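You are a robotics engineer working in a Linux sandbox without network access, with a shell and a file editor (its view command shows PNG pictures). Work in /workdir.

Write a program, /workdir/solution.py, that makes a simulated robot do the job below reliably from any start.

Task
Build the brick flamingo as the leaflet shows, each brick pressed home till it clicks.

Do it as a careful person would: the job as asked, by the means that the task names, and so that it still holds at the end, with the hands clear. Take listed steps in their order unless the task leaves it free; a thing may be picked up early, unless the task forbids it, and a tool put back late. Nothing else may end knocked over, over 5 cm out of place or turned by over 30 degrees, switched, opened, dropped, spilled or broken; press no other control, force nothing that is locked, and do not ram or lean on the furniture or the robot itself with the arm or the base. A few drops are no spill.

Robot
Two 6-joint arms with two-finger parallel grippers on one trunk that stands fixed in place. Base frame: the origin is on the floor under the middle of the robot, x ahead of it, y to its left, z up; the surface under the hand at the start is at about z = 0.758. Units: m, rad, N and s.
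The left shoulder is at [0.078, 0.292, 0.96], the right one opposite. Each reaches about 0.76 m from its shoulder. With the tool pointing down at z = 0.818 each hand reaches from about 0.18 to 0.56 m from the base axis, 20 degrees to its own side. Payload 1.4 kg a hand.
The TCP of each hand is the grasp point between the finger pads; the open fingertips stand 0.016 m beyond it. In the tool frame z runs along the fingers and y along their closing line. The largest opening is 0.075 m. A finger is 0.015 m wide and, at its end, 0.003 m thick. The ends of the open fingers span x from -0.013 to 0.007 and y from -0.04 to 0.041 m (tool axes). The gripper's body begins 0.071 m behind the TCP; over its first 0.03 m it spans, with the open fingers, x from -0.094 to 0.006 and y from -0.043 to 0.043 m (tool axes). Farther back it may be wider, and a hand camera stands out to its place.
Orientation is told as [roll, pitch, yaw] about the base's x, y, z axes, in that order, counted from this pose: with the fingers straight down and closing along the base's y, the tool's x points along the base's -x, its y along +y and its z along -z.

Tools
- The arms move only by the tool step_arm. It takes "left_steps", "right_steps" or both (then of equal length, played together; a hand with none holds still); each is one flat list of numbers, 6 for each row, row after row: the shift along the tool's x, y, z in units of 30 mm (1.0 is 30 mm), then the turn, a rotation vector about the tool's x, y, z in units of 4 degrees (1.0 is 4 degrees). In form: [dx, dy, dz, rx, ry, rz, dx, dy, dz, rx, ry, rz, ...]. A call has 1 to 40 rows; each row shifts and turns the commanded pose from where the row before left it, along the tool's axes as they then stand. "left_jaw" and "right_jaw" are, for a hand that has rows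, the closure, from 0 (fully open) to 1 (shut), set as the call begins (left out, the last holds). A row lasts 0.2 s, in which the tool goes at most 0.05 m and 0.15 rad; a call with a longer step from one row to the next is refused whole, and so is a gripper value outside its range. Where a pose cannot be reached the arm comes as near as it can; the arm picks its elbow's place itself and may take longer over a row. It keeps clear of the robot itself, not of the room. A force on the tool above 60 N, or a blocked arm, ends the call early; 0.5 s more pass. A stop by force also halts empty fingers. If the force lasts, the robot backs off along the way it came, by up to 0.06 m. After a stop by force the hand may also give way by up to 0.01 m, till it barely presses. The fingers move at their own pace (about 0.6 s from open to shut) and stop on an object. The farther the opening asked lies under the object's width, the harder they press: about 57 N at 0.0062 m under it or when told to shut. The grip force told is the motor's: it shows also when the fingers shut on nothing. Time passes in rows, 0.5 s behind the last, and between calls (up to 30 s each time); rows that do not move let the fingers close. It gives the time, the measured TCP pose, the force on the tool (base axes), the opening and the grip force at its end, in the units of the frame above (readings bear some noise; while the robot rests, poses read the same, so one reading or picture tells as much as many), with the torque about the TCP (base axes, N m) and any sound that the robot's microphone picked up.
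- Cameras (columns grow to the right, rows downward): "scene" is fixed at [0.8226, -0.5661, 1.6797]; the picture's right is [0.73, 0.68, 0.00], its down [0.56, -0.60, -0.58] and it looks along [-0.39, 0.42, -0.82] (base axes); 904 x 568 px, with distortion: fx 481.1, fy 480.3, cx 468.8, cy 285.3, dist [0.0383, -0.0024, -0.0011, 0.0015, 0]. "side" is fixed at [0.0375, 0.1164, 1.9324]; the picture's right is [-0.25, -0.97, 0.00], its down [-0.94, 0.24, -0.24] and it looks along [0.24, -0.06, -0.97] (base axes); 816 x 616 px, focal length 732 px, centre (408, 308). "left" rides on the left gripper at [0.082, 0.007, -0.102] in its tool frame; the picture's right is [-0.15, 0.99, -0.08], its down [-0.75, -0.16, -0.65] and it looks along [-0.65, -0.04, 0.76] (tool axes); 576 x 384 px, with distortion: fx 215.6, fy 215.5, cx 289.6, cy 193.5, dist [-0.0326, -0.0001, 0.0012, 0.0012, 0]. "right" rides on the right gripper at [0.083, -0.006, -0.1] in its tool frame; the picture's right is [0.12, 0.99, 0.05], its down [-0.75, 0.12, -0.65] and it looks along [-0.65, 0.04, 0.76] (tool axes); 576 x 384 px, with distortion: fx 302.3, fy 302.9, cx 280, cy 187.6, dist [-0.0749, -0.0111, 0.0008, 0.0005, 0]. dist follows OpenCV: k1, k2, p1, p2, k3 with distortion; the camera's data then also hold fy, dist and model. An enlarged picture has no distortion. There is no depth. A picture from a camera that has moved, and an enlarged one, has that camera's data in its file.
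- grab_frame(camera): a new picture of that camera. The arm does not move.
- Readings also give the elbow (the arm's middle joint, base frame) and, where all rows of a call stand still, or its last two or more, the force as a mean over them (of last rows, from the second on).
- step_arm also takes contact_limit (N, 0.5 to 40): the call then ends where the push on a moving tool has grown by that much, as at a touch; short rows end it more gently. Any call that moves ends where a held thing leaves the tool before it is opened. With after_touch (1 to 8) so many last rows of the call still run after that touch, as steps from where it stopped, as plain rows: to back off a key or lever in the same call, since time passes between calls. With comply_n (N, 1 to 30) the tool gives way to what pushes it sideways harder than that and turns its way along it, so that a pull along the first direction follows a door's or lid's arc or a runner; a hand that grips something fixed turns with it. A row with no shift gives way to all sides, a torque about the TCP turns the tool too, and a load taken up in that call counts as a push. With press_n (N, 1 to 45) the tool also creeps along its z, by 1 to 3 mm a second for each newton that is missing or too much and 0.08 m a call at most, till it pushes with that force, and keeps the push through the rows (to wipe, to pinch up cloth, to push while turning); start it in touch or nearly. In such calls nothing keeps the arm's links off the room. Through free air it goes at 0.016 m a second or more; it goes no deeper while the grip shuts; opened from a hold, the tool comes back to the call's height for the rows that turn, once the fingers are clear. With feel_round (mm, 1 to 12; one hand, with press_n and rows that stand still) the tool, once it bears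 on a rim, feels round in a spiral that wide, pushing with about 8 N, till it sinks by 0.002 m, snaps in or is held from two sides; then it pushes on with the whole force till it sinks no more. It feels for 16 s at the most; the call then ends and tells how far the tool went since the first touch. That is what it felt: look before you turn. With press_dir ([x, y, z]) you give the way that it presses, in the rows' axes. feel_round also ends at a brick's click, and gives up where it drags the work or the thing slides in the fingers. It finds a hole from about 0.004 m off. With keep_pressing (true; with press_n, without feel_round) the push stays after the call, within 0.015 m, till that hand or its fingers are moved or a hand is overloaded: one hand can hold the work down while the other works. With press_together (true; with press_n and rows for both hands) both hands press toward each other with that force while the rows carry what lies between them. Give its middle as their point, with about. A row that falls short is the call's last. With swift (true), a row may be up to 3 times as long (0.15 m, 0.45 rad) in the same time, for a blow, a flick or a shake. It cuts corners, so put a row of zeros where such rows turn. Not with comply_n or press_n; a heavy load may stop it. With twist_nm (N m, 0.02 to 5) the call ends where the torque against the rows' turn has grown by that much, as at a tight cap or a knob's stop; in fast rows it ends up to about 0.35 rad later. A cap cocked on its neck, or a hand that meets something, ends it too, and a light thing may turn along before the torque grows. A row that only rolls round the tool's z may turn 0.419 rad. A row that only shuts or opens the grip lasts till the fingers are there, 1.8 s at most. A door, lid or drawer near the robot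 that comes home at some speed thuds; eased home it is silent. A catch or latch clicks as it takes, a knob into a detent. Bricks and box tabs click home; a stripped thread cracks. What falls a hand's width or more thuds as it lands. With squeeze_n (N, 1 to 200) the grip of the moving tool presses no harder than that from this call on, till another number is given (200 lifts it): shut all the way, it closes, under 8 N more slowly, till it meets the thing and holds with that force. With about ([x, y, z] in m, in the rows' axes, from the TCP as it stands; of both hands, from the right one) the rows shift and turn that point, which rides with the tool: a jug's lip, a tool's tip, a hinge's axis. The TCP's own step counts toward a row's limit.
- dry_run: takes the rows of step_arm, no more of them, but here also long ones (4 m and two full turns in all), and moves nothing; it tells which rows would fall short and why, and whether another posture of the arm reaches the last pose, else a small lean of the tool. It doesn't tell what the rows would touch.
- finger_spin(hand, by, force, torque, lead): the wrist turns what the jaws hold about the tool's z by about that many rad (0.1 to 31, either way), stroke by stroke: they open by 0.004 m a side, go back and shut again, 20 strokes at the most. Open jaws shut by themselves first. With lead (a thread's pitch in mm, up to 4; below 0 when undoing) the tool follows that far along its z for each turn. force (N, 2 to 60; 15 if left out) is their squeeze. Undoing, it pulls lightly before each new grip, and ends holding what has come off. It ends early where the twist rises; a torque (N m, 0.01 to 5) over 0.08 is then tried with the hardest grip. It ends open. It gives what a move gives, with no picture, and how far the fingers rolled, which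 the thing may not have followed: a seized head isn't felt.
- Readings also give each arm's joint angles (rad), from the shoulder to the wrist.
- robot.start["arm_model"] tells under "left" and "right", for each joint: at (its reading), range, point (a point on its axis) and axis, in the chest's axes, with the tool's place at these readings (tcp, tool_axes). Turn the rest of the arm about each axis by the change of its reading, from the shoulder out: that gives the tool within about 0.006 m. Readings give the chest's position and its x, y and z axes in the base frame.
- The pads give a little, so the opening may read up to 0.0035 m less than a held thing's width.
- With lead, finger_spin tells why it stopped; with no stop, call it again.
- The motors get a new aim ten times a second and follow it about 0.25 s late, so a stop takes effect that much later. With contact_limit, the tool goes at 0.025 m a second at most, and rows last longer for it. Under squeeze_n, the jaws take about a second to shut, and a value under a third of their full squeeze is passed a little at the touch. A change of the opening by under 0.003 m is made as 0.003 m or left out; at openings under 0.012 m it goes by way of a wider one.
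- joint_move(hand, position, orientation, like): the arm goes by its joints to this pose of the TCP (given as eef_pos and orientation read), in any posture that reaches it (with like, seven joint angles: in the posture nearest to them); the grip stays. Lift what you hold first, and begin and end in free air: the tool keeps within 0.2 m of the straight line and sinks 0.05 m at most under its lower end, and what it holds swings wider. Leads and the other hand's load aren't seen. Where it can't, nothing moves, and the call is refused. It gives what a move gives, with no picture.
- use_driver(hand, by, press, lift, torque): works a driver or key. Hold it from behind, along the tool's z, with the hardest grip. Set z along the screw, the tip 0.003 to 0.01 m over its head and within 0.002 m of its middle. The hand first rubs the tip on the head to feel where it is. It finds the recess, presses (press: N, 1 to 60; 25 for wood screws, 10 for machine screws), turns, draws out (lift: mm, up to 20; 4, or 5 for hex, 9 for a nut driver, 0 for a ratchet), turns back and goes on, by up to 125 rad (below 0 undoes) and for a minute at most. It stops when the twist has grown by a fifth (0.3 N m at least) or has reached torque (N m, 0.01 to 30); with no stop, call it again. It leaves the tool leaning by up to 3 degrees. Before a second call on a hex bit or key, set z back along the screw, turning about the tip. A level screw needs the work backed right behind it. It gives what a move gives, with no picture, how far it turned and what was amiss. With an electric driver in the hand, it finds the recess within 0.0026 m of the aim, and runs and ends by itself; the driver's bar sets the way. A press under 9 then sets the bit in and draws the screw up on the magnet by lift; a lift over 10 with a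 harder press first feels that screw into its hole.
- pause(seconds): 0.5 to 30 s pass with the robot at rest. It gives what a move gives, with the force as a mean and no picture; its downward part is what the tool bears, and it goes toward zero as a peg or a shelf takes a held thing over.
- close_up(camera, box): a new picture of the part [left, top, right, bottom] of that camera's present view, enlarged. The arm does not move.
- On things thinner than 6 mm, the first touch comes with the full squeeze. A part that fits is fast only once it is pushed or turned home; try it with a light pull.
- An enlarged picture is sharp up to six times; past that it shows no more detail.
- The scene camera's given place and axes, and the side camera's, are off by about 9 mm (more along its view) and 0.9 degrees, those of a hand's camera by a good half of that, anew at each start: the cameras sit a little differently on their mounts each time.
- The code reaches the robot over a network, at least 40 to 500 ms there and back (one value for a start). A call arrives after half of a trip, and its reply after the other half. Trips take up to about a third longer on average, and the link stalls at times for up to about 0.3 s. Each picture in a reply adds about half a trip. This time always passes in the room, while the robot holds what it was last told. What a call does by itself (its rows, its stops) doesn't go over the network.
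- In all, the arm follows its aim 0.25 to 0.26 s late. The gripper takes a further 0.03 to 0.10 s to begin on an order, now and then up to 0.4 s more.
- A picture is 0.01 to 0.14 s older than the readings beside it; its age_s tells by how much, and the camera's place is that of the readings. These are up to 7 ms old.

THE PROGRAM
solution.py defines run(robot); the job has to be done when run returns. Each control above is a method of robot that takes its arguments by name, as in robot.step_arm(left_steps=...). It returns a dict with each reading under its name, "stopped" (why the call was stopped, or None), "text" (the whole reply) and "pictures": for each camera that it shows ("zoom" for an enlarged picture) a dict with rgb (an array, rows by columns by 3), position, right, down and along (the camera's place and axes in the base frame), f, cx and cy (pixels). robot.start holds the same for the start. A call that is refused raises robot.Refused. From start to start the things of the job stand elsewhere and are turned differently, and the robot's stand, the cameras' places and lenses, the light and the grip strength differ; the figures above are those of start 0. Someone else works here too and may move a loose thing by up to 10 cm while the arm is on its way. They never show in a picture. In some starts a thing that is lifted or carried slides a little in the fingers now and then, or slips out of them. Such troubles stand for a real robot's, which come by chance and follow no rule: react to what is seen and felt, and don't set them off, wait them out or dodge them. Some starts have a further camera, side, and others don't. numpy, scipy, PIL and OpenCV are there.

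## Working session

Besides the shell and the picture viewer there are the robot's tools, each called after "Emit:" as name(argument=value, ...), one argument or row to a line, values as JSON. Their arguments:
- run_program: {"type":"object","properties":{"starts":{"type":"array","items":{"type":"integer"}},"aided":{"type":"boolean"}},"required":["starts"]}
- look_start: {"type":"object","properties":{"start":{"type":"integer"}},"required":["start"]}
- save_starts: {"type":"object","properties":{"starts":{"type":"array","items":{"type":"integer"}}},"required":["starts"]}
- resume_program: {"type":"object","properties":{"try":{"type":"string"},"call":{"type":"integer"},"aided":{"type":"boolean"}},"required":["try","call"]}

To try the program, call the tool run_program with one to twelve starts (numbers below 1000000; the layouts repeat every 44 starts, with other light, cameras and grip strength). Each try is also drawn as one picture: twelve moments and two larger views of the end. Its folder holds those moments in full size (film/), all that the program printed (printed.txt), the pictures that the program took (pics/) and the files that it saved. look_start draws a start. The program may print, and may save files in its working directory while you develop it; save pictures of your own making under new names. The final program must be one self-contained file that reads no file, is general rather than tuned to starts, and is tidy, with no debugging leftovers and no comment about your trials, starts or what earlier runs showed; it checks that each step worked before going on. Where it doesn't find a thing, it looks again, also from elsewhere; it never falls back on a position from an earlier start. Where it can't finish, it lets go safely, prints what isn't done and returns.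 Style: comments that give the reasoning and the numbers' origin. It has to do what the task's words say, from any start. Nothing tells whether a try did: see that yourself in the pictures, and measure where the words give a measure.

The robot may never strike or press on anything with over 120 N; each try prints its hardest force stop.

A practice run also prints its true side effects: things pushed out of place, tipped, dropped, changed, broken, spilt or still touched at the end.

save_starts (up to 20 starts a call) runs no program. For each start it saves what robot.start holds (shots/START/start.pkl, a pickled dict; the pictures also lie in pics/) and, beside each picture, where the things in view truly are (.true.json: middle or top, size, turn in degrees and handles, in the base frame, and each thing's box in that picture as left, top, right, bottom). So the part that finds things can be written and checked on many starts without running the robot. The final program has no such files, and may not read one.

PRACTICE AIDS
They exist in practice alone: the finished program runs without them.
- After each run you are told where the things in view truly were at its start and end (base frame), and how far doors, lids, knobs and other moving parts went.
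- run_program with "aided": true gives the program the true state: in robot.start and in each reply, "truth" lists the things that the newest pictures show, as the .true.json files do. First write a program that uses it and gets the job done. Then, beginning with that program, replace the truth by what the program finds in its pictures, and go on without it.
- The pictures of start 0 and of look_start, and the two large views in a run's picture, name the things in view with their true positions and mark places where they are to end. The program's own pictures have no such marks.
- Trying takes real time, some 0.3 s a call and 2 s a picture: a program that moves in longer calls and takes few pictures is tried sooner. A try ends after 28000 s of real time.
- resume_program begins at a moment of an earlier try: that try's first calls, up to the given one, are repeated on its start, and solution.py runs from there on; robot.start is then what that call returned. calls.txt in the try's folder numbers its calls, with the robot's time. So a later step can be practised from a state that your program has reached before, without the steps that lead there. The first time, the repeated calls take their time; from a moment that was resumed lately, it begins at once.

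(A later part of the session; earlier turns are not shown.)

```bash
cd /workdir && cat src/g_bench.py src/i_look.py
```

```text
from f_calib import *


# ----------------------------------------------------------------------------
# What stands on the table, and the room that a hand needs
# ----------------------------------------------------------------------------

CELL = 1.25 * MM                # of the maps of the work area
MAP_SIZE = np.round((WORK_AREA[1] - WORK_AREA[0]) / CELL).astype(int)
CLUTTER_HEIGHT = 15 * MM        # tray rims, pencils and the like
# Room taken by the gripper's rack and motor (tool axes), from its data sheet and pictures.
GRIPPER_BODY = Convex(lattice([-0.11, 0.014], [-0.075, 0.075], [-0.3, -0.04]))


def cells_of(points):
    return np.rint((points[..., :2] - WORK_AREA[0]) / CELL).astype(np.int32)


def read_map(chart, points):
    cells = np.clip(cells_of(points), 0, MAP_SIZE - 1)
    return chart[cells[..., 1], cells[..., 0]]


def blank_map(value=0, kind=np.uint8):
    return np.full(MAP_SIZE[::-1], value, kind)


def paint(chart, corners, value, margin=0.0):
    hull = cv2.convexHull(cells_of(corners))
    cv2.fillConvexPoly(chart, hull, value)
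    if margin:
        cv2.polylines(chart, [hull], True, value, int(2 * margin / CELL))
    return chart


def tidied(mask, cracks, specks):
    """The mask without the cracks, and then the specks, under so many cells wide."""
    closed = cv2.morphologyEx(mask, cv2.MORPH_CLOSE, np.ones((cracks, cracks)))
    return cv2.morphologyEx(closed, cv2.MORPH_OPEN, np.ones((specks, specks)))


def without_dabs(mask, size):
    """Marks under this size are paint on the table, or shadows."""
    _, labels, boxes, _ = cv2.connectedComponentsWithStats(mask)
    return mask * (boxes[:, 2:4].max(1) * CELL >= size)[labels]


def on_long_lines(mask, unknown):
    """The cells on straight runs of 75 mm that lie largely in the mask and otherwise in the unknown."""
    found, half = np.zeros_like(mask), int(75 * MM / 2 / CELL)
    for angle in np.arange(0, 180, 3) * DEG:
        end = np.rint(half * np.array([np.cos(angle), np.sin(angle)])).astype(int)
        line = cv2.line(np.zeros((2 * half + 1,) * 2, np.uint8), half - end, half + end, 1)
        middles = cv2.erode(mask | unknown, line, borderValue=0) & (cv2.filter2D(mask, cv2.CV_32F, line / line.sum()) > 0.4)
        found |= cv2.dilate(middles, line)
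    return found


def tint_edges(rgb, width):
    """Wood grain and shadows change the brightness; things change the hue, too."""
    tint = 1.15 * np.log(rgb + 10) - np.log(rgb.mean(2, keepdims=True) + 10)
    return np.uint8(cv2.morphologyEx(tint, cv2.MORPH_GRADIENT, np.ones((width, width))).max(2) > 0.085)


def places_of(rows, columns, height):
    """The points of the room over a block of a map's cells."""
    y, x = np.mgrid[rows, columns] * CELL
    return np.float32(np.dstack([x, y, 0 * x]) + np.r_[WORK_AREA[0], height])


def distance_map(taken):
    return cv2.distanceTransform(np.uint8(taken == 0), cv2.DIST_L2, 5) * CELL


def clearance(relief, poses, points):
    """For each pose, how high the lowest of the points stays over what lies under it."""
    placed = apply(poses, points)
    return (placed[..., 2] - read_map(relief, placed)).min(-1)


def hidden(relief, eyes, target):
    """For each eye, whether something higher than a brick stands between it and the target."""
    sight = np.linspace(target, eyes, 40)
    behind = np.maximum(sight[..., 2], target[2] + 35 * MM) < read_map(relief, sight)
    return (behind | (near_trunk(sight) > 0.4)).any(0)


def clear_part(arm, picture):
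    """A mask of the pixels at which a hand's camera sees past the hand."""
    pixels = lattice(*[np.arange(2, n, 4) for n in picture.size[::-1]])[:, ::-1]
    ahead = apply(arm.mount, picture.rays(pixels))
    clear = picture.inside(pixels, 4)
    for solid in (Jaws(arm.gap), GRIPPER_BODY):
        clear &= ~solid.hides(ahead, arm.mount[:3, 3])
    return cv2.resize(cv2.erode(np.uint8(clear).reshape(len(range(2, picture.size[1], 4)), -1), np.ones((5, 5))),
                      tuple(picture.size))


def find_leaflet(views, table):
    """The leaflet as a staircase of boxes. It is an A3 sheet that leans back on
    a stand, and it is where the pictures are paler inside such a rim than outside."""
    half, height, slope = 0.21, 0.297, 65 * DEG

    def rim(inset):
        points = np.vstack([lattice([inset, height - inset], np.linspace(-0.18, 0.18, 8), [0]),
                            lattice(np.linspace(0.03, 0.26, 6), [inset - half, half - inset], [0])])
        return np.float32(apply(spin(EY, -slope), points))

    def contrast(stands):
        total = 0
        for picture, clear in views:
            pale = np.log(10 + cv2.morphologyEx(picture.smooth(0.8).min(2), cv2.MORPH_CLOSE, np.ones((5, 5))))
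            inner, outer = (picture.project(apply(np.float32(inv(picture.camera) @ stands), rim(inset)))
                            for inset in (12 * MM, -12 * MM))
            total += (np.clip(sample(pale, inner) - sample(pale, outer), -0.25, 0.25)
                      * sample(clear, inner) * sample(clear, outer)).sum(1)
        return total

    stands = np.array([shift(*place) for place in lattice(np.arange(0.44, 0.8, 0.01), np.arange(-0.3, 0.3, 0.012), [table])])
    rows = [stands @ spin(EZ, yaw * DEG) for yaw in range(-30, 31, 3)]
    scores = np.array([contrast(row) for row in rows])
    stand = np.vstack(rows)[scores.argmax()]
    trace("leaflet", stand[:2, 3] / MM, yaw_of(stand) / DEG, scores.max(), scores[:, np.linalg.norm(stands[:, :3, 3] - stand[:3, 3], axis=1) > 0.05].max())  # DEV
    return [apply(stand, lattice([(top - 0.02) / np.tan(slope), 0.25], [-half - 0.01, half + 0.01], [top]))
            for top in np.arange(0.02, 0.29, 0.02)]


class Brick:
    def __init__(self, shape, pose):
        self.shape, self.pose = shape, pose


class Bench:
    """What is known about the table."""

    def __init__(self):
        self.table = 0.758                     # the robot's data give it to a centimetre
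        self.plate = None
        self.built = FLAMINGO[:1]
        self.loose = []
        self.tried = []                        # tool poses that have not got the present step done
        self.clutter, self.seen_closely = blank_map(), blank_map()
        self.eyes, self.seen_from = [], blank_map()     # the camera place behind each mapped cell
        self.top = blank_map(1)                # where there surely is table underneath
        # Till the table is surveyed, the hands stay high and near the robot.
        self.fixed = [lattice([0, 1], [-1, 1], [self.table + 0.09]), lattice([0.58, 1], [-1, 1], [self.table + 0.35])]

    def things(self, without=(), parts=None, plate=None):
        """(shape, frame) of the loose bricks and the model; other parts or another plate show what is to come."""
        plate = self.plate if plate is None else plate
        things = [(brick.shape, brick.pose) for brick in self.loose if brick not in without]
        if plate is not None:
            things += [(shape, plate @ slot) for shape, slot in (self.built if parts is None else parts)]
        return things

    def relief(self, without=(), margin=0.0, parts=None, plate=None):
        """A map of the heights of everything known."""
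        solids = self.fixed + [solid for shape, T in self.things(without, parts, plate) for solid in shape.solids(T)]
        chart = blank_map(self.table, np.float32)
        for corners in sorted(solids, key=lambda corners: corners[:, 2].max()):
            paint(chart, corners, float(corners[:, 2].max()), margin)
        return chart

    def chart(self, views):
        """Map the leaflet and the low clutter from wide pictures, each with its clear part."""
        places = places_of(*map(slice, MAP_SIZE[::-1]), self.table + 6 * MM)
        nearest = blank_map(9, np.float32)
        colours = np.zeros(places.shape, np.float32)  # DEV
        for picture, clear in views:
            ahead = apply(np.float32(inv(picture.camera)), places)
            pixels, distance = picture.project(ahead), np.linalg.norm(ahead, axis=2)
            better = (distance < nearest) & (sample(clear, pixels) > 0)
            edges = tint_edges(sample(picture.smooth(0.8), pixels), 5)
            nearest[better], self.clutter[better], self.seen_from[better] = distance[better], edges[better], len(self.eyes)
            colours[better] = sample(picture.smooth(0.8), pixels)[better] + 10  # DEV
            self.eyes.append(picture.camera[:3, 3])
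        self.fixed = find_leaflet(views, self.table)
        keep("chart", colours=np.uint8(np.clip(colours - 10, 0, 255)))  # DEV

    def chart_round(self, brick, picture, clear):
        """Map more finely, from a close picture, what the fingers would meet beside a brick."""
        corners = cells_of(brick.pose[:3, 3] + np.outer([-1, 1], brick.shape.reach + 32 * MM))
        block = tuple(slice(*ends) for ends in np.clip(corners, 0, MAP_SIZE).T[::-1])
        pixels = picture.project(apply(inv(picture.camera), places_of(*block, self.table + 9 * MM)))

        def hidden_by(things, margin):
            mask = np.zeros_like(clear)
            for shape, T in things:
                outline = picture.project(np.vstack(shape.solids(inv(picture.camera) @ T))).clip(-9999, 9999)
                cv2.fillConvexPoly(mask, cv2.convexHull(np.int32(outline)), 1)
            return cv2.dilate(sample(mask, pixels), np.ones((2 * round(margin / CELL) + 1,) * 2))

        own, others = hidden_by([(brick.shape, brick.pose)], 2.5 * MM), hidden_by(self.things([brick]), 8 * MM)
        seen = sample(clear, pixels) & ~others
        found = tidied(without_dabs(tint_edges(sample(picture.smooth(1.5), pixels), 3) & seen & ~own, 35 * MM), 5, 2)
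        self.clutter[block] = np.where(seen, found | on_long_lines(found, own), self.clutter[block])
        self.seen_closely[block] |= seen

    def take_stock(self):
        """Bricks and plate will move, so they come off the clutter map. The
        table is convex, so it lies under everything between them."""
        things, covered = self.things(), blank_map()
        for shape, T in things:
            eye, corners = self.eyes[read_map(self.seen_from, T[:3, 3])], np.vstack(shape.solids(T))
            shadow = eye + (corners - eye) * (self.table + 6 * MM - eye[2]) / (corners[:, 2:] - eye[2])
            paint(covered, shadow, 1, 9 * MM)
        self.clutter = np.where(self.seen_closely, self.clutter, without_dabs(tidied(self.clutter & ~covered, 5, 7), 18 * MM))
        self.top = paint(blank_map(), np.vstack([apply(T, shape.sole) for shape, T in things]), 1)

    def free_room(self, relief):
        """A map of the distance to the nearest thing or the table's known end."""
        return distance_map((relief > self.table + MM) | (self.clutter > 0)
                            | (distance_map(self.top) > 10 * MM))
from h_plan import *


# ----------------------------------------------------------------------------
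# Moving about and looking for things
# ----------------------------------------------------------------------------

class GiveUp(Exception):
    """The job cannot be finished."""


def overlap(shape, T, other, U):
    """Whether two bricks would stand in each other."""
    return any((np.abs(apply(inv(A) @ B, 0.6 * b.sole + b.middle) - a.middle) < np.r_[a.half, 14 * MM]).all(1).any()
               for a, A, b, B in ((shape, T, other, U), (other, U, shape, T)))


def resting(T):
    """A tilt under a few degrees is the picture's error rather than the brick's."""
    return upright(T) if tilt_of(T) < 5 * DEG else T


class Lookout:
    def __init__(self, robot):
        self.arms = [Arm(robot, hand) for hand in ("left", "right")]
        self.cameras = [FixedCamera(robot, name) for name in ("scene", "side") if name in robot.start["pictures"]]
        self.mishaps = Interrupted, robot.Refused
        self.bench, self.surveyed = Bench(), False
        self.active = None                   # one arm works while the other stands aside
        self.last_seen = None                # where the next brick went missing

    def park(self, arm):
        self.go_near(arm, arm.kin.forward(HOME + [0.7 * arm.side, 0, 0, 0, 0, 0] + arm.offsets))
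        arm.anchor()
        self.active = None

    def travel(self, arm, goal, gap=None):
        if self.active not in (None, arm):
            self.park(self.active)
        self.active = arm
        if arm.adrift:
            arm.anchor()
        arm.follow(best_path(self.bench, arm, goal, gap or arm.gap), gap=gap)

    def go_near(self, arm, goal, gap=None):
        """To look, or to stand aside, it does no harm to fall a little short."""
        try:
            self.travel(arm, goal, gap)
        except Interrupted as why:
            trace("   fell short", why)  # DEV
            if norm((arm.pose - goal)[:3, 3]) > 0.1:
                arm.glide(arm.above(arm.pose, 2 * LIFT))
                self.travel(arm, goal, gap)

    def nearer_arm(self, place):
        return min(self.arms, key=lambda arm: norm(place - arm.kin.base) - 0.05 * (arm is self.active))

    def survey(self):
        """Calibrate the arms, and find the plate, the bricks and what is in the way."""
        bench = self.bench
        for arm in self.arms:
            self.park(arm)
            for swing in (0.3, 0, 0.7):
                if arm.find_fingers():
                    break
                arm.follow([HOME + [swing * arm.side, 0, 0, 0, 0, 0]], gap=WIDEST)    # another background
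        self.find_build()
        bench.table = bench.plate[2, 3]
        self.calibrate_arms()
        views = []
        for arm in self.arms[::-1]:
            for swing, pitch in ((-0.8, 0), (-0.8, 0.45), (0, 0.45), (0, 0), (0.8, 0), (0.8, 0.45)):
                self.go_near(arm, arm.kin.forward(np.array([swing * arm.side, 0, 0.1, -0.15 - pitch, 0, 0]) + arm.offsets))
                picture = arm.look(ball(arm.pose[:3, 3], 1))
                views.append((picture, clear_part(arm, picture)))
        bench.chart(views)
        self.search([shape for shape, _ in FLAMINGO[1:]])
        bench.take_stock()
        self.surveyed = True

    def calibrate_arms(self):
        bench, views = self.bench, []
        for arm in self.arms:
            poses = viewpoints(bench, arm, bench.plate[:3, 3], 0.36)
            for batch in np.array_split(unlike(arm, poses[:60], 12), 2):
                if sum(view[0] is arm for view in views) < 5:
                    for pose in sorted(batch, key=lambda pose: arm.kin.inverse(pose)[5]):
                        self.go_near(arm, pose)
                        fit = self.sight_build(arm, 1.5)
                        if fit:
                            views.append((arm, arm.read, fit.pose))
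        if any(sum(view[0] is arm for view in views) < 3 for arm in self.arms):
            raise GiveUp("the base plate could not be seen well enough to calibrate the arms")
        bench.plate = calibrate(views)
        bench.table = bench.plate[2, 3]

    def sight_build(self, arm, margin):
        """The fit of the model in a picture from where the hand is, or None.
        Only a plate that is seen whole is sure not to be off by a stud."""
        bench, guess = self.bench, self.bench.plate
        screens = [(arm.held.shape, inv(arm.mount) @ arm.held.pose)] if arm.held else []
        for _ in range(2):
            picture = arm.look(apply(guess, BASE.corners), margin)
            fit = recognise_build(picture, bench.table, bench.built, bench.plate, screens)
            if fit and picture.inside(picture.project(apply(fit.pose, BASE.corners)), -5).all():
                return fit
            guess, margin = (picture.camera @ fit.pose, 1.5) if fit else (guess, 2.3)
        return None

    def check_build(self, arm, tries=3):
        """Look where the model stands now; tells whether it was seen."""
        bench = self.bench
        for pose in unlike(arm, viewpoints(bench, arm, bench.plate[:3, 3], 0.3)[:25], tries):
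            self.go_near(arm, pose)
            fit = self.sight_build(arm, 1.25)
            if fit:
                bench.plate = upright(arm.camera @ fit.pose)
                return True
        return False

    def find_build(self):
        """Look for the plate all over the middle of the table."""
        bench = self.bench
        last = shift(0.46, 0, bench.table) if bench.plate is None else bench.plate
        for step in sorted(lattice([-0.12, 0, 0.12], [-0.36, -0.18, 0, 0.18, 0.36], [0]), key=norm):
            bench.plate = shift(*step) @ last
            holder = [arm for arm in self.arms if arm.held]
            if self.check_build(holder[0] if holder else self.nearer_arm(bench.plate[:3, 3]), 1):
                return
        raise GiveUp("the base plate was not found")

    def take_in(self, picture, place, radius, expected=None):
        """Note the bricks that a hand's picture shows round a place. An expected
        brick that isn't there is forgotten."""
        bench = self.bench
        area, furniture = place[:2] + [[-radius], [radius]], bench.relief(without=bench.loose, parts=[])
        # At the picture's border, the end of a long brick would pass for a short one.
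        seen = [(s.evidence, Brick(s.shape, resting(s.pose))) for s in recognise(picture, place[2], area)
                if picture.inside(picture.project(apply(s.fit.pose, ball(s.shape.middle, s.shape.reach + 6 * MM)))).all()
                and np.abs(s.pose[:2, 3] - place[:2]).max() < radius - s.shape.reach - 5 * MM
                and s.pose[2, 3] > read_map(furniture, s.pose[:3, 3]) - 15 * MM]     # not one of the leaflet's drawings
        if expected:
            bench.loose.remove(expected)
            alike = [brick.pose for _, brick in seen if brick.shape is expected.shape
                     and norm((brick.pose - expected.pose)[:3, 3]) < 25 * MM]
            guess = alike[0] if alike else picture.camera @ locate_brick(picture, expected.shape, expected.pose, 14 * MM).pose
            again = Sighting(picture, expected.shape, nearest_turn(expected.shape, guess, expected.pose))
            trace("   again", expected.shape.name, again.score, again.shape is expected.shape, (again.pose - expected.pose)[:3, 3] / MM, tilt_of(again.pose) / DEG, [(b.shape.name, e) for e, b in seen], again.evidence)  # DEV
            if again.shape in (expected.shape, None) and again.score > 0.42:
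                # From behind, a slope looks like a narrow brick; a tie goes to the earlier view.
                expected.pose = resting(again.pose)
                seen.append((1.3 * again.evidence, expected))
        for _, brick in sorted(seen, key=lambda option: -option[0]):
            known = bench.things(parts=bench.built[1:])
            spare = sum(shape is brick.shape for shape, _ in FLAMINGO[len(bench.built):])
            if spare and not any(overlap(brick.shape, brick.pose, *other) for other in known):
                bench.loose.append(brick)
                if brick is not expected: trace("   new", brick.shape.name, brick.pose[:3, 3] / MM, yaw_of(brick.pose) / DEG, tilt_of(brick.pose) / DEG)  # DEV

    def inspect(self, place, expected=None, choice=0):
        """Take a close look at a place; another choice gives another viewpoint."""
        arm = self.nearer_arm(place)
        poses = unlike(arm, viewpoints(self.bench, arm, place, 0.3)[:20], choice + 1)
        if len(poses):
            self.go_near(arm, poses[-1], WIDEST)
            picture, known = arm.look(ball(place, 0.085), 1.0), list(self.bench.loose)
            self.take_in(picture, place, 0.13, expected)
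            for brick in self.bench.loose:
                if brick is expected or brick not in known:
                    self.bench.chart_round(brick, picture, clear_part(arm, picture))

    def glimpses(self):
        """(shape, place) of what the fixed cameras show, roughly."""
        if self.active:
            self.park(self.active)
        for camera in self.cameras:
            found = []
            for middle in lattice([0.3, 0.5, 0.7], np.linspace(-0.57, 0.57, 5), [self.bench.table]):
                corners = middle + lattice([-0.125, 0.125], [-0.17, 0.17], [0.01])
                found += [(s.shape, s.pose[:3, 3])
                          for s in recognise(camera.look(corners), self.bench.table, corners[[0, -1], :2])]
            yield from sorted(found, key=lambda glimpse: glimpse[1][1])

    def search(self, shapes, near=None):
        """Look till these bricks are known: first where one was last, then where
        the fixed cameras show some, then all over the table."""
        bench = self.bench

        def missing():
            known = [brick.shape for brick in bench.loose]
            return {shape for shape in shapes if known.count(shape) < shapes.count(shape)}

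        def places():
            if near is not None:
                for step in sorted(lattice(*[[-0.09, 0, 0.09]] * 2, [0]), key=norm):
                    yield np.r_[near[:2], bench.table] + step, None, 0
                    if not step.any() and norm((near - bench.plate[:3, 3])[:2]) < 0.1:      # it may lie on the model
                        for shape, slot in bench.built[:1:-1]:
                            yield apply(bench.plate @ slot, shape.studs.top * EZ), None, 0
            for choice in (0, 1):
                for shape, place in self.glimpses():
                    if shape.colour in {shape.colour for shape in missing()} and not any(
                            brick.shape is shape and norm(brick.pose[:3, 3] - place) < 0.04 for brick in bench.loose):
                        yield place, None, choice
                for brick in list(bench.loose):          # one may have been taken for another
                    if brick in bench.loose and any(brick.shape.colour == shape.colour or brick.shape.build == shape.build
                                                    for shape in missing()):
                        yield brick.pose[:3, 3], brick, 1 + choice
                for y in np.arange(-0.7, 0.71, 0.14) + 0.07 * choice:
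                    for x in np.arange(0.22, 0.8, 0.11) + 0.05 * choice:
                        yield np.array([x, y, bench.table]), None, 0

        where = places()
        while missing():
            look = next(where, None)
            if look is None:
                break
            with contextlib.suppress(*self.mishaps):     # the other places may still be seen
                self.inspect(*look)
        trace("search done, missing", [shape.name for shape in missing()])  # DEV
```

```bash
cd /workdir && cat src/k_build.py
```

```text
from j_join import *


# ----------------------------------------------------------------------------
# Picking up, putting down and pressing on
# ----------------------------------------------------------------------------

PATIENCE = 20             # so many rounds of work may pass before the next brick is on
# The steps whose bricks carry no other.
TOPS = [step for step, (shape, _) in enumerate(FLAMINGO) if shape in (GREEN_PLATE, WHITE_SLOPE, RED_SLOPE, PINK_PLATE)]


class Builder(Lookout):
    def __init__(self, robot):
        super().__init__(robot)
        self.route = self.taken_at = None       # of the brick in hand

    def reach_for(self, arm, brick, grip, gap):
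        """Bring the open hand to a loose brick. Someone may have moved that
        meanwhile, so it is looked at from above and again from close by."""
        bench, shape, planned = self.bench, brick.shape, brick.pose
        bench.tried.append(planned @ grip)
        self.go_near(arm, arm.above(planned @ grip, approach_height(planned @ grip)), gap)
        place, radius = planned[:3, 3], shape.reach + 25 * MM
        self.take_in(arm.look(ball(place, radius), 1.0), place, radius + 40 * MM, brick)
        if brick not in bench.loose:
            self.last_seen = place
            raise Interrupted(f"the {shape.name} is no longer there")
        goal = brick.pose @ grip
        if off_by(shape, inv(planned) @ brick.pose) > 12 * MM or arm.ease(goal) < -0.02:
            raise Interrupted(f"the {shape.name} has moved")
        arm.glide(arm.above(goal, LIFT), shift(z=3 * MM) @ goal)
        # Seen between the fingertips, the brick is placed free of the arm's errors.
        picture = arm.look(around(shape, brick.pose, 7 * MM), 1.0)
        fit = locate_brick(picture, shape, brick.pose, 6 * MM)
        seen = arm.camera @ fit.pose
        trace("   down", fit.score, (seen - brick.pose)[:3, 3] / MM, (arm.pose - seen @ grip)[:3, 3] / MM)  # DEV
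        if fit.score < 0.4:
            raise Interrupted(f"the {shape.name} is not between the fingers")
        brick.pose = frame(brick.pose[:3, :3], seen[:3, 3])
        arm.settle(brick.pose @ grip, 1.2 * MM)
        trace("   settled", (arm.pose - brick.pose @ grip)[:3, 3] / MM)  # DEV

    def pick(self, route):
        bench, arm, brick, grip, shape = self.bench, route.arm, route.brick, route.grip, route.brick.shape
        width, span = Grips(shape, [route.square, grip]).width
        trace("pick", arm.hand, shape.name, brick.pose[:3, 3] / MM, "lean", Grips(shape, [grip]).lean / DEG, "twist", Grips(shape, [grip]).skew[0] / DEG, "pad", Grips(shape, [grip]).pad[0] / MM, arm.kin.inverse(brick.pose @ grip))  # DEV
        self.reach_for(arm, brick, grip, span + 2 * FINGER_ROOM)
        if (arm.pose - brick.pose @ grip)[2, 3] > shape.height / 4 + 1.5 * MM:
            raise Interrupted(f"something keeps the fingers from the {shape.name}")
        # The fingers shut gently at first: a tray whose rim they squeezed along with the brick
        # would swing round. Where they meet one, they try again higher up.
        for higher in np.arange(0, 11, 2) * MM:
            arm.send([arm.read] * 2, 10 * MM, gap=0, squeeze_n=2)
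            trace("   gently", arm.gap / MM)  # DEV
            if arm.gap < span + 3 * MM or higher > shape.height - 10 * MM:
                break
            trace("   too wide", arm.gap / MM, (arm.pose - brick.pose @ grip)[:3, 3] / MM)  # DEV
            arm.grip(span + 2 * FINGER_ROOM)
            arm.settle(shift(z=higher + 2 * MM) @ brick.pose @ grip, 0.8 * MM)
        if not width - 4 * MM < arm.gap < span + 3 * MM:
            raise Interrupted(f"the fingers did not shut on the sides of the {shape.name}")
        arm.grip(0)
        trace("   firmly", arm.gap / MM, arm.reply[arm.hand + "_gripper_force"])  # DEV
        bench.loose.remove(brick)
        self.route, self.taken_at = route, arm.pose
        arm.held, brick.pose = brick, inv(shift(z=higher) @ route.square)
        arm.glide(arm.above(arm.pose, 45 * MM))

    @staticmethod
    def check_hold(arm):
        """Measure how the brick sits in the fingers, where it may have slid or
        turned; tells whether it was seen."""
        brick = arm.held
        if arm.gap < 8 * MM:
            raise Interrupted(f"the {brick.shape.name} slipped out")
        picture = arm.look(around(brick.shape, arm.pose @ brick.pose, 13 * MM), 1.0)
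        slips = [shift(*PAD + 7 * MM * depth * EZ) @ turn([0, 10 * DEG * pitch, 0]) @ shift(*-PAD)
                 @ brick.pose @ spin(EZ, 12 * DEG * twist)
                 for pitch, depth, twist in sorted(lattice(range(-4, 5), [0, 1], range(-4, 5)), key=norm)
                 if not twist or abs(pitch) + depth < 2]
        fit = best_fit((locate_brick(picture, brick.shape, arm.pose @ slip, 10 * MM) for slip in slips), 0.62)
        trace("   hold", fit.score, mmdeg(inv(brick.pose) @ arm.mount @ fit.pose), arm.gap / MM)  # DEV
        keep("hold", n=arm.robot.n, shape=brick.shape.name, pose=fit.pose, mount=arm.mount, gap=arm.gap)  # DEV
        if fit.score > 0.42:
            brick.pose = arm.mount @ fit.pose
        return fit.score > 0.42

    def put_down(self, arm, spot):
        brick = arm.held
        trace("put", arm.hand, brick.shape.name, spot[:3, 3] / MM, yaw_of(spot) / DEG)  # DEV
        self.bench.tried.append(spot @ inv(brick.pose))
        self.go_near(arm, arm.above(spot @ inv(brick.pose), 45 * MM))
        if not self.check_hold(arm) or arm.ease(spot @ inv(brick.pose)) < -0.02:
            raise Interrupted(f"the {brick.shape.name} has turned in the fingers")
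        # The arm is soft enough to stop harmlessly on a tray's floor, 5 mm higher.
        self.land(arm, spot @ inv(brick.pose))
        trace("   landed", mmdeg(inv(spot) @ arm.pose @ brick.pose))  # DEV
        if (arm.pose @ brick.pose - spot)[2, 3] > 10 * MM:
            paint(self.bench.clutter, apply(spot, brick.shape.sole), 1)
            raise Interrupted("something lies where the brick was to be put down")
        self.bench.tried.pop()
        self.leave(arm)

    def put_back(self, arm):
        trace("put back")  # DEV
        self.bench.tried.append(self.taken_at)
        self.go_near(arm, arm.above(self.taken_at, 45 * MM))
        self.land(arm, self.taken_at)
        self.leave(arm)

    @staticmethod
    def land(arm, goal):
        """Go down to goal and rest lightly on what is there."""
        commands = arm.leading(arm.kin.inverse(straight_way(arm.pose, goal)))
        arm.send(commands + [commands[-1] + TOUCH * arm.bearing(goal, apply(goal, PAD))], 10 * MM)

    @staticmethod
    def draw(arm, move):
        """Move along the table, resting lightly on what is under the fingertips."""
        way = straight_way(arm.pose, shift(*move) @ arm.pose)
        arm.send([command + TOUCH * arm.bearing(T, apply(T, PAD))
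                  for command, T in zip(arm.leading(arm.kin.inverse(way)), way)], 8 * MM)
        arm.send([arm.read], 10 * MM)

    def rake(self, brick, arm, hook, move):
        trace("rake", arm.hand, brick.shape.name, brick.pose[:3, 3] / MM, move / MM, arm.kin.inverse(brick.pose @ hook))  # DEV
        self.reach_for(arm, brick, shift(z=HOVER) @ hook, RAKE_GAP)
        self.land(arm, brick.pose @ hook)
        trace("   hooked", (arm.pose - brick.pose @ hook)[:3, 3] / MM)  # DEV
        self.draw(arm, move)
        self.bench.tried.append(arm.pose)
        brick.pose = shift(*move) @ brick.pose
        self.last_seen = brick.pose[:3, 3]
        self.leave_brick(arm, brick.shape, inv(hook), 0)
        self.inspect(self.last_seen, brick)

    def let_go(self, arm, room, rise):
        """Open the jaws by room and lift the hand off; rise() tells how far the work has
        come along. What clings to a finger is set down and let go once more, and
        rocking the hand frees a fingertip that is jammed between studs."""
        low, gap, tip = arm.pose, arm.gap + room, shift(z=16 * MM)
        for strokes in (0, 0, 10, 10, 20):
            arm.grip(gap)
            rocking = [shift(z=0.7 * MM * (k % 10)) @ low @ tip @ spin(EY, (-1) ** k * 12 * DEG) @ inv(tip)
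                       for k in range(strokes)]
            arm.glide(*rocking, arm.above(low, LIFT), step=8 * MM)
            if rise() < LIFT / 3:
                return
            trace("   CLINGS")  # DEV
            arm.glide(low, step=8 * MM)
            arm.grip(gap - room - 6 * MM)
            self.land(arm, low)
        raise GiveUp("a brick sticks to the fingers")

    def leave_brick(self, arm, shape, held, room):
        """Let go of a loose brick that lies at held in the tool's frame."""
        place = arm.pose @ held

        def rise():
            picture = arm.look(around(shape, arm.pose @ held, 20 * MM), 1.0)
            guesses = [place] + [arm.pose @ shift(y=side * room / 2) @ held for side in (-1, 1)]
            fit = best_fit((locate_brick(picture, shape, guess, 12 * MM) for guess in guesses), 0.65)
            trace("   left brick", fit.score, mmdeg(inv(place) @ arm.camera @ fit.pose))  # DEV
            return (arm.camera @ fit.pose - place)[2, 3] if fit.score > 0.5 else 0

        self.let_go(arm, room, rise)

    def leave(self, arm):
        brick = arm.held
        arm.send([arm.read], 10 * MM)            # opened under a load, the hand would lunge
        self.bench.loose.append(Brick(brick.shape, resting(arm.pose @ brick.pose)))
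        arm.held = None
        self.leave_brick(arm, brick.shape, brick.pose, 2 * FINGER_ROOM)

    def attach(self, arm, slot):
        bench, shape, step = self.bench, arm.held.shape, len(self.bench.built)
        trace("attach", arm.hand, shape.name, arm.kin.inverse(bench.plate @ slot @ inv(arm.held.pose)), "lean", Grips(shape, [inv(arm.held.pose)]).lean[0] / DEG)  # DEV
        bench.tried.append(bench.plate @ slot @ inv(arm.held.pose))
        joining = Joining(bench, arm, slot)
        self.travel(arm, joining.tool_for(1, LIFT))
        if not self.check_hold(arm):
            raise Interrupted(f"the {shape.name} is not seen in the fingers")
        try:
            rest = joining.run()
        except self.mishaps as why:
            if not joining.caught and arm.clicks == joining.clicks:
                raise
            trace("   let go, caught:", why)  # DEV
            rest = joining.unloaded()            # carried off, the brick would take the model along
        arm.send([rest], 10 * MM)
        arm.held, self.last_seen = None, arm.pose[:3, 3]
        if joining.home:
            bench.built = FLAMINGO[:step + 1]
        # Among the plate's studs there is little room to open.
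        self.let_go(arm, 5 * MM if shape is GREEN_PLATE else 2 * FINGER_ROOM, lambda: self.model_rise(arm))
        if not joining.home:
            self.press_home(arm, step, joining.clicks)
        bench.built, bench.tried, self.last_seen = FLAMINGO[:step + 1], [], None

    def model_rise(self, arm):
        bench = self.bench
        fit = recognise_build(arm.look(apply(bench.plate, BASE.corners)), bench.table, bench.built, bench.plate)
        trace("   left", fit and mmdeg(inv(bench.plate) @ arm.camera @ fit.pose))  # DEV
        return (arm.camera @ fit.pose - bench.plate)[2, 3] if fit else 0

    def seating(self, arm, step):
        """How high this step's brick sits over its place, now that the hand has left it."""
        bench, (shape, slot) = self.bench, FLAMINGO[step]
        picture = arm.look(ball((bench.plate @ slot)[:3, 3], 48 * MM), 1.0)
        rough = best_fit((locate_level(picture, FLAMINGO[:step + 1] + bench.built[step + 1:], bench.plate, radius)
                          for radius in (6 * MM, 13 * MM)), 0.7).pose
        fits = {height: Fit(picture, FLAMINGO[:step] + [(shape, slot @ shift(z=height))] + bench.built[step + 1:], rough)
                for height in np.arange(0, 4.5, 0.7) * MM}
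        scores = {height: fit.outline.score(fit.pose, fit.outline.part == step) for height, fit in fits.items()}
        height = max(fits, key=lambda height: scores[height] + fits[height].score)
        trace("   seating", height / MM, list(scores.values()), fits[height].score)  # DEV
        if min(scores[height], fits[height].score) < 0.4:
            raise Interrupted(f"the {shape.name} has not stayed on its studs")
        bench.plate = upright(picture.camera @ fits[height].pose @ slot) @ inv(slot)
        return height

    def push_studs(self, arms, step, force, aside=0):
        """Press on a brick of the model with the fingertips."""
        bench, (shape, slot) = self.bench, FLAMINGO[step]
        along = np.clip(apply(inv(slot), push_point(step, aside))[0], *shape.studs.centres[[0, -1], 0])
        touches, relief = stud_touches(shape, along), bench.relief(parts=bench.built[:step] + bench.built[step + 1:])
        costs = np.array([fitting_cost(arm, touches, step, bench, relief)[0] - (arm is self.active) for arm in arms])
        if not np.isfinite(costs.min()):
            raise Interrupted(f"the top of the {shape.name} is out of reach")
        which, index = cheapest(costs)
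        arm, touch, place = arms[which], touches.frames[index], bench.plate @ slot
        self.travel(arm, arm.above(place @ touch, 20 * MM), STUD_GAP)
        # A brick that sits askew is found by itself; one that the tower hides, by the tower.
        picture = arm.look(ball(place[:3, 3], 48 * MM), 1.0)
        groups = [(shape, np.eye(4))], [(part, inv(slot) @ T) for part, T in bench.built]
        fit = best_fit((locate_level(picture, parts, place, radius) for radius in (5 * MM, 12 * MM) for parts in groups), 0.65)
        trace("   top seen", fit.score, len(set(fit.outline.part)), mmdeg(inv(place) @ picture.camera @ fit.pose))  # DEV
        if fit.score > 0.5:
            place = upright(picture.camera @ fit.pose)
        goal = place @ touch
        arm.glide(goal)
        arm.settle(goal, 1.5 * MM)
        trace("   top settled", step, arm.hand, costs.min(), touches.lean[index] / DEG, mmdeg(inv(goal) @ arm.pose))  # DEV
        clicks = arm.clicks  # DEV
        landed = arm.sent + arm.kin.inverse(shift(z=-3 * MM) @ arm.pose) - arm.joints
        arm.push(landed, force, apply(place, along * EX))
        trace("   top press", force, arm.clicks - clicks, mmdeg(inv(goal) @ arm.pose))  # DEV
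        arm.glide(arm.above(arm.pose, 20 * MM), step=8 * MM)

    def press_home(self, arm, step, clicks):
        """For a brick that had to be let go before it was seen and heard to go home."""
        for force, aside in PUSHES[1:]:
            if self.seating(arm, step) < STUD_HEIGHT / 2 and arm.clicks > clicks:
                return
            self.push_studs([arm], step, force, aside)
        if self.seating(arm, step) > MM:
            raise Interrupted(f"the {FLAMINGO[step][0].name} would not go home")

    def deliver(self, arm):
        """Take the held brick to the model, or to a spot from which it can go on."""
        bench, brick, route = self.bench, arm.held, self.route
        if not self.check_hold(arm):
            return self.put_back(arm)
        fitting, stopping = route.fitting(arm, Grips(brick.shape, [inv(brick.pose)]))[:, 0], np.zeros(0)
        if fitting.min() > REGRIP + 2:
            stopping = route.stopping(arm, Grips(brick.shape, like_turns(brick.shape) @ inv(brick.pose)))
        trace("deliver", fitting, stopping.min(initial=np.inf))  # DEV
        if stopping.min(initial=np.inf) + 1 < fitting.min():
            spot, way = cheapest(stopping)
            return self.put_down(arm, route.spots[spot] @ like_turns(brick.shape)[way])
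        if not np.isfinite(fitting.min()):
            return self.put_back(arm)
        planned = bench.plate
        if not self.check_build(arm):
            self.find_build()
        if off_by(BASE, inv(planned) @ bench.plate) > 15 * MM:
            raise Interrupted("the model has moved")
        return self.attach(arm, FLAMINGO[len(bench.built)][1] @ brick.shape.turns[fitting.argmin()])

    def slide_plate(self, move):
        """Draw the plate along the table; tells whether a hand can do that."""
        bench, grips, relief = self.bench, plate_grips(), self.bench.relief(parts=self.bench.built[1:])
        costs = np.array([sum(taking_cost(arm, grips, shift(*share * move) @ bench.plate, relief, bench) for share in (0, 1))
                          for arm in self.arms])
        if not np.isfinite(costs.min()):
            return False
        which, index = cheapest(costs)
        arm, grip, gap = self.arms[which], grips.frames[index], grips.width[index] + 3 * MM
        trace("slide", move / MM, arm.hand, costs.min(), grips.pad[index] / MM, grips.lean[index] / DEG)  # DEV
        bench.tried.append(bench.plate @ grip)
        self.travel(arm, arm.above(bench.plate @ grip, LIFT), gap)
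        arm.glide(shift(z=9 * MM) @ bench.plate @ grip)
        fit = locate(arm.look(apply(bench.plate, BASE.corners)), bench.built, bench.plate, 7 * MM)
        trace("   over plate", fit.score, mmdeg(inv(bench.plate) @ arm.camera @ fit.pose))  # DEV
        if fit.score > 0.5:
            goal = upright(arm.camera @ fit.pose) @ grip
            arm.settle(shift(z=8 * MM) @ goal, 1.2 * MM)
            self.land(arm, goal)
            trace("   on plate", mmdeg(inv(goal) @ arm.pose))  # DEV
            # Shut any farther, fingertips that have landed on top of the studs would wedge between two.
            arm.grip(grips.width[index] - 4 * MM)
            trace("   pinched", arm.gap / MM, mmdeg(inv(goal) @ arm.pose))  # DEV
            self.draw(arm, move)
            bench.plate = shift(*move) @ bench.plate
        self.let_go(arm, gap - arm.gap, lambda: self.model_rise(arm))
        if not self.check_build(arm):
            self.find_build()
        trace("   slid to", bench.plate[:3, 3] / MM, yaw_of(bench.plate) / DEG)  # DEV
        self.choose_facing()
        return True

    def choose_facing(self):
        """The bare plate looks the same turned round, so the flamingo may face either way."""
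        bench, options = self.bench, []
        for bench.plate in bench.plate @ BASE.turns[:2 if len(bench.built) == 1 else 1]:
            reliefs = ((step, bench.relief(bench.loose, parts=FLAMINGO[:step])) for step in range(1, len(FLAMINGO)))
            costs = [min(fitting_cost(arm, GRIPS[FLAMINGO[step][0]], step, bench, relief).min() for arm in self.arms)
                     for step, relief in reliefs]
            trace("facing", np.array(costs))  # DEV
            options.append((np.minimum(costs, 50).sum(), bench.plate))
        bench.plate = min(options, key=lambda option: option[0])[1]

    def make_room(self, urgency=1):
        """Bring the plate within easy reach, and move bricks that are in its way
        or that the model would wall in. Tells whether anything was done."""
        move, clearings = best_slide(self.bench, self.arms, urgency)
        for route in clearings if move.any() else walled_in(self.bench, self.arms):
            if np.isfinite(route.plan()):
                trace("clearing")  # DEV
                self.pick(route)
                self.deliver(route.arm)
                return True
        return move.any() and self.slide_plate(move)

    def fetch(self):
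        """Pick up a brick for the next step of the leaflet and deliver it."""
        bench = self.bench
        shape = FLAMINGO[len(bench.built)][0]
        self.search([shape], self.last_seen)
        self.last_seen, options = None, []
        for brick in sorted((brick for brick in bench.loose if brick.shape is shape),
                            key=lambda brick: norm((brick.pose - bench.plate)[:3, 3])):
            route = Route(bench, self.arms, brick)
            options.append((route.plan(), route))
            if options[-1][0] < REGRIP + 1:
                break
        if not options:
            raise GiveUp(f"no {shape.name} was found")
        cost, route = min(options, key=lambda option: option[0])
        trace("plan", [option[0] for option in options])  # DEV
        raking = best_rake(bench, self.arms, route.brick)
        if raking:
            self.rake(route.brick, *raking)
        elif np.isfinite(cost):
            self.pick(route)
            self.deliver(route.arm)
        elif not any(self.make_room(urgency) for urgency in (2, 5, 20, 100)):
            raise GiveUp(f"the {shape.name} cannot be brought to its place")

    def recover(self):
        """After something went wrong, get the hand clear."""
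        arm = self.active
        if arm is None:
            return
        if arm.held and arm.gap < 8 * MM:
            arm.held, self.last_seen = None, arm.pose[:3, 3]
        if not arm.held:
            arm.send([arm.read] * 2, 10 * MM, gap=arm.gap + 5 * MM)
        arm.glide(arm.above(arm.pose, LIFT))

    @contextlib.contextmanager
    def attempt(self):
        try:
            yield
        except self.mishaps as why:
            trace("INTERRUPTED", why)  # DEV
            with contextlib.suppress(*self.mishaps):
                self.recover()

    def add_brick(self):
        """Work till one more brick is on the model."""
        bench, step = self.bench, len(self.bench.built)
        for count in range(PATIENCE):
            checkpoint(self)  # DEV
            with self.attempt():
                if not self.surveyed:
                    self.survey()
                    self.choose_facing()
                elif self.active and self.active.held:
                    self.route.renew()
                    self.deliver(self.active)
                elif count > PATIENCE / 2 or not self.make_room():
                    self.fetch()
            if len(bench.built) > step:
                trace("BUILT", step)  # DEV
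                return
        raise GiveUp("too many attempts failed")

    @property
    def fast_joints(self):
        return sum(arm.clicks - arm.pops for arm in self.arms)

    def firm_up(self):
        """Pressing one brick on can spring another's joint. The tops are then pressed
        once more, and all bricks under them with them. Tells whether all are fast."""
        # Two joints that spring at once make one sound, so after a pop the count alone won't do.
        due, sure = len(FLAMINGO) - 1, not any(arm.pops for arm in self.arms)
        # Two bricks share the top plate's load, so the later rounds press over each of them in turn.
        for force, aside in (26, 0), (38, -8), (38, 8), (42, 0):
            checkpoint(self)  # DEV
            trace("firm up", sure, self.fast_joints, due)  # DEV
            if sure and self.fast_joints >= due:
                break
            due, sure = max(due, self.fast_joints), True
            with self.attempt():
                self.check_build(self.nearer_arm(self.bench.plate[:3, 3]))
            for step in TOPS[::-1]:
                with self.attempt():
                    self.push_studs(self.arms, step, force, aside)
            self.withdraw()
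        return self.fast_joints >= due

    def withdraw(self):
        """Leave nothing in the fingers and nothing touched."""
        arm = self.active
        with contextlib.suppress(*self.mishaps):
            if arm and arm.held:
                self.put_back(arm)
        for _ in range(3):
            with self.attempt():
                if self.active:
                    self.park(self.active)

    def build(self):
        try:
            while len(self.bench.built) < len(FLAMINGO):
                self.add_brick()
        except GiveUp as why:
            left = ", ".join(shape.name for shape, _ in FLAMINGO[len(self.bench.built):])
            print(f"Not finished, as {why}. Still to go on: {left}.")
            return
        finally:
            self.withdraw()
        if not self.firm_up():
            print("All bricks are on, but a joint may be loose: not every one was heard to click home.")


def run(robot):
    Builder(robot).build()
```

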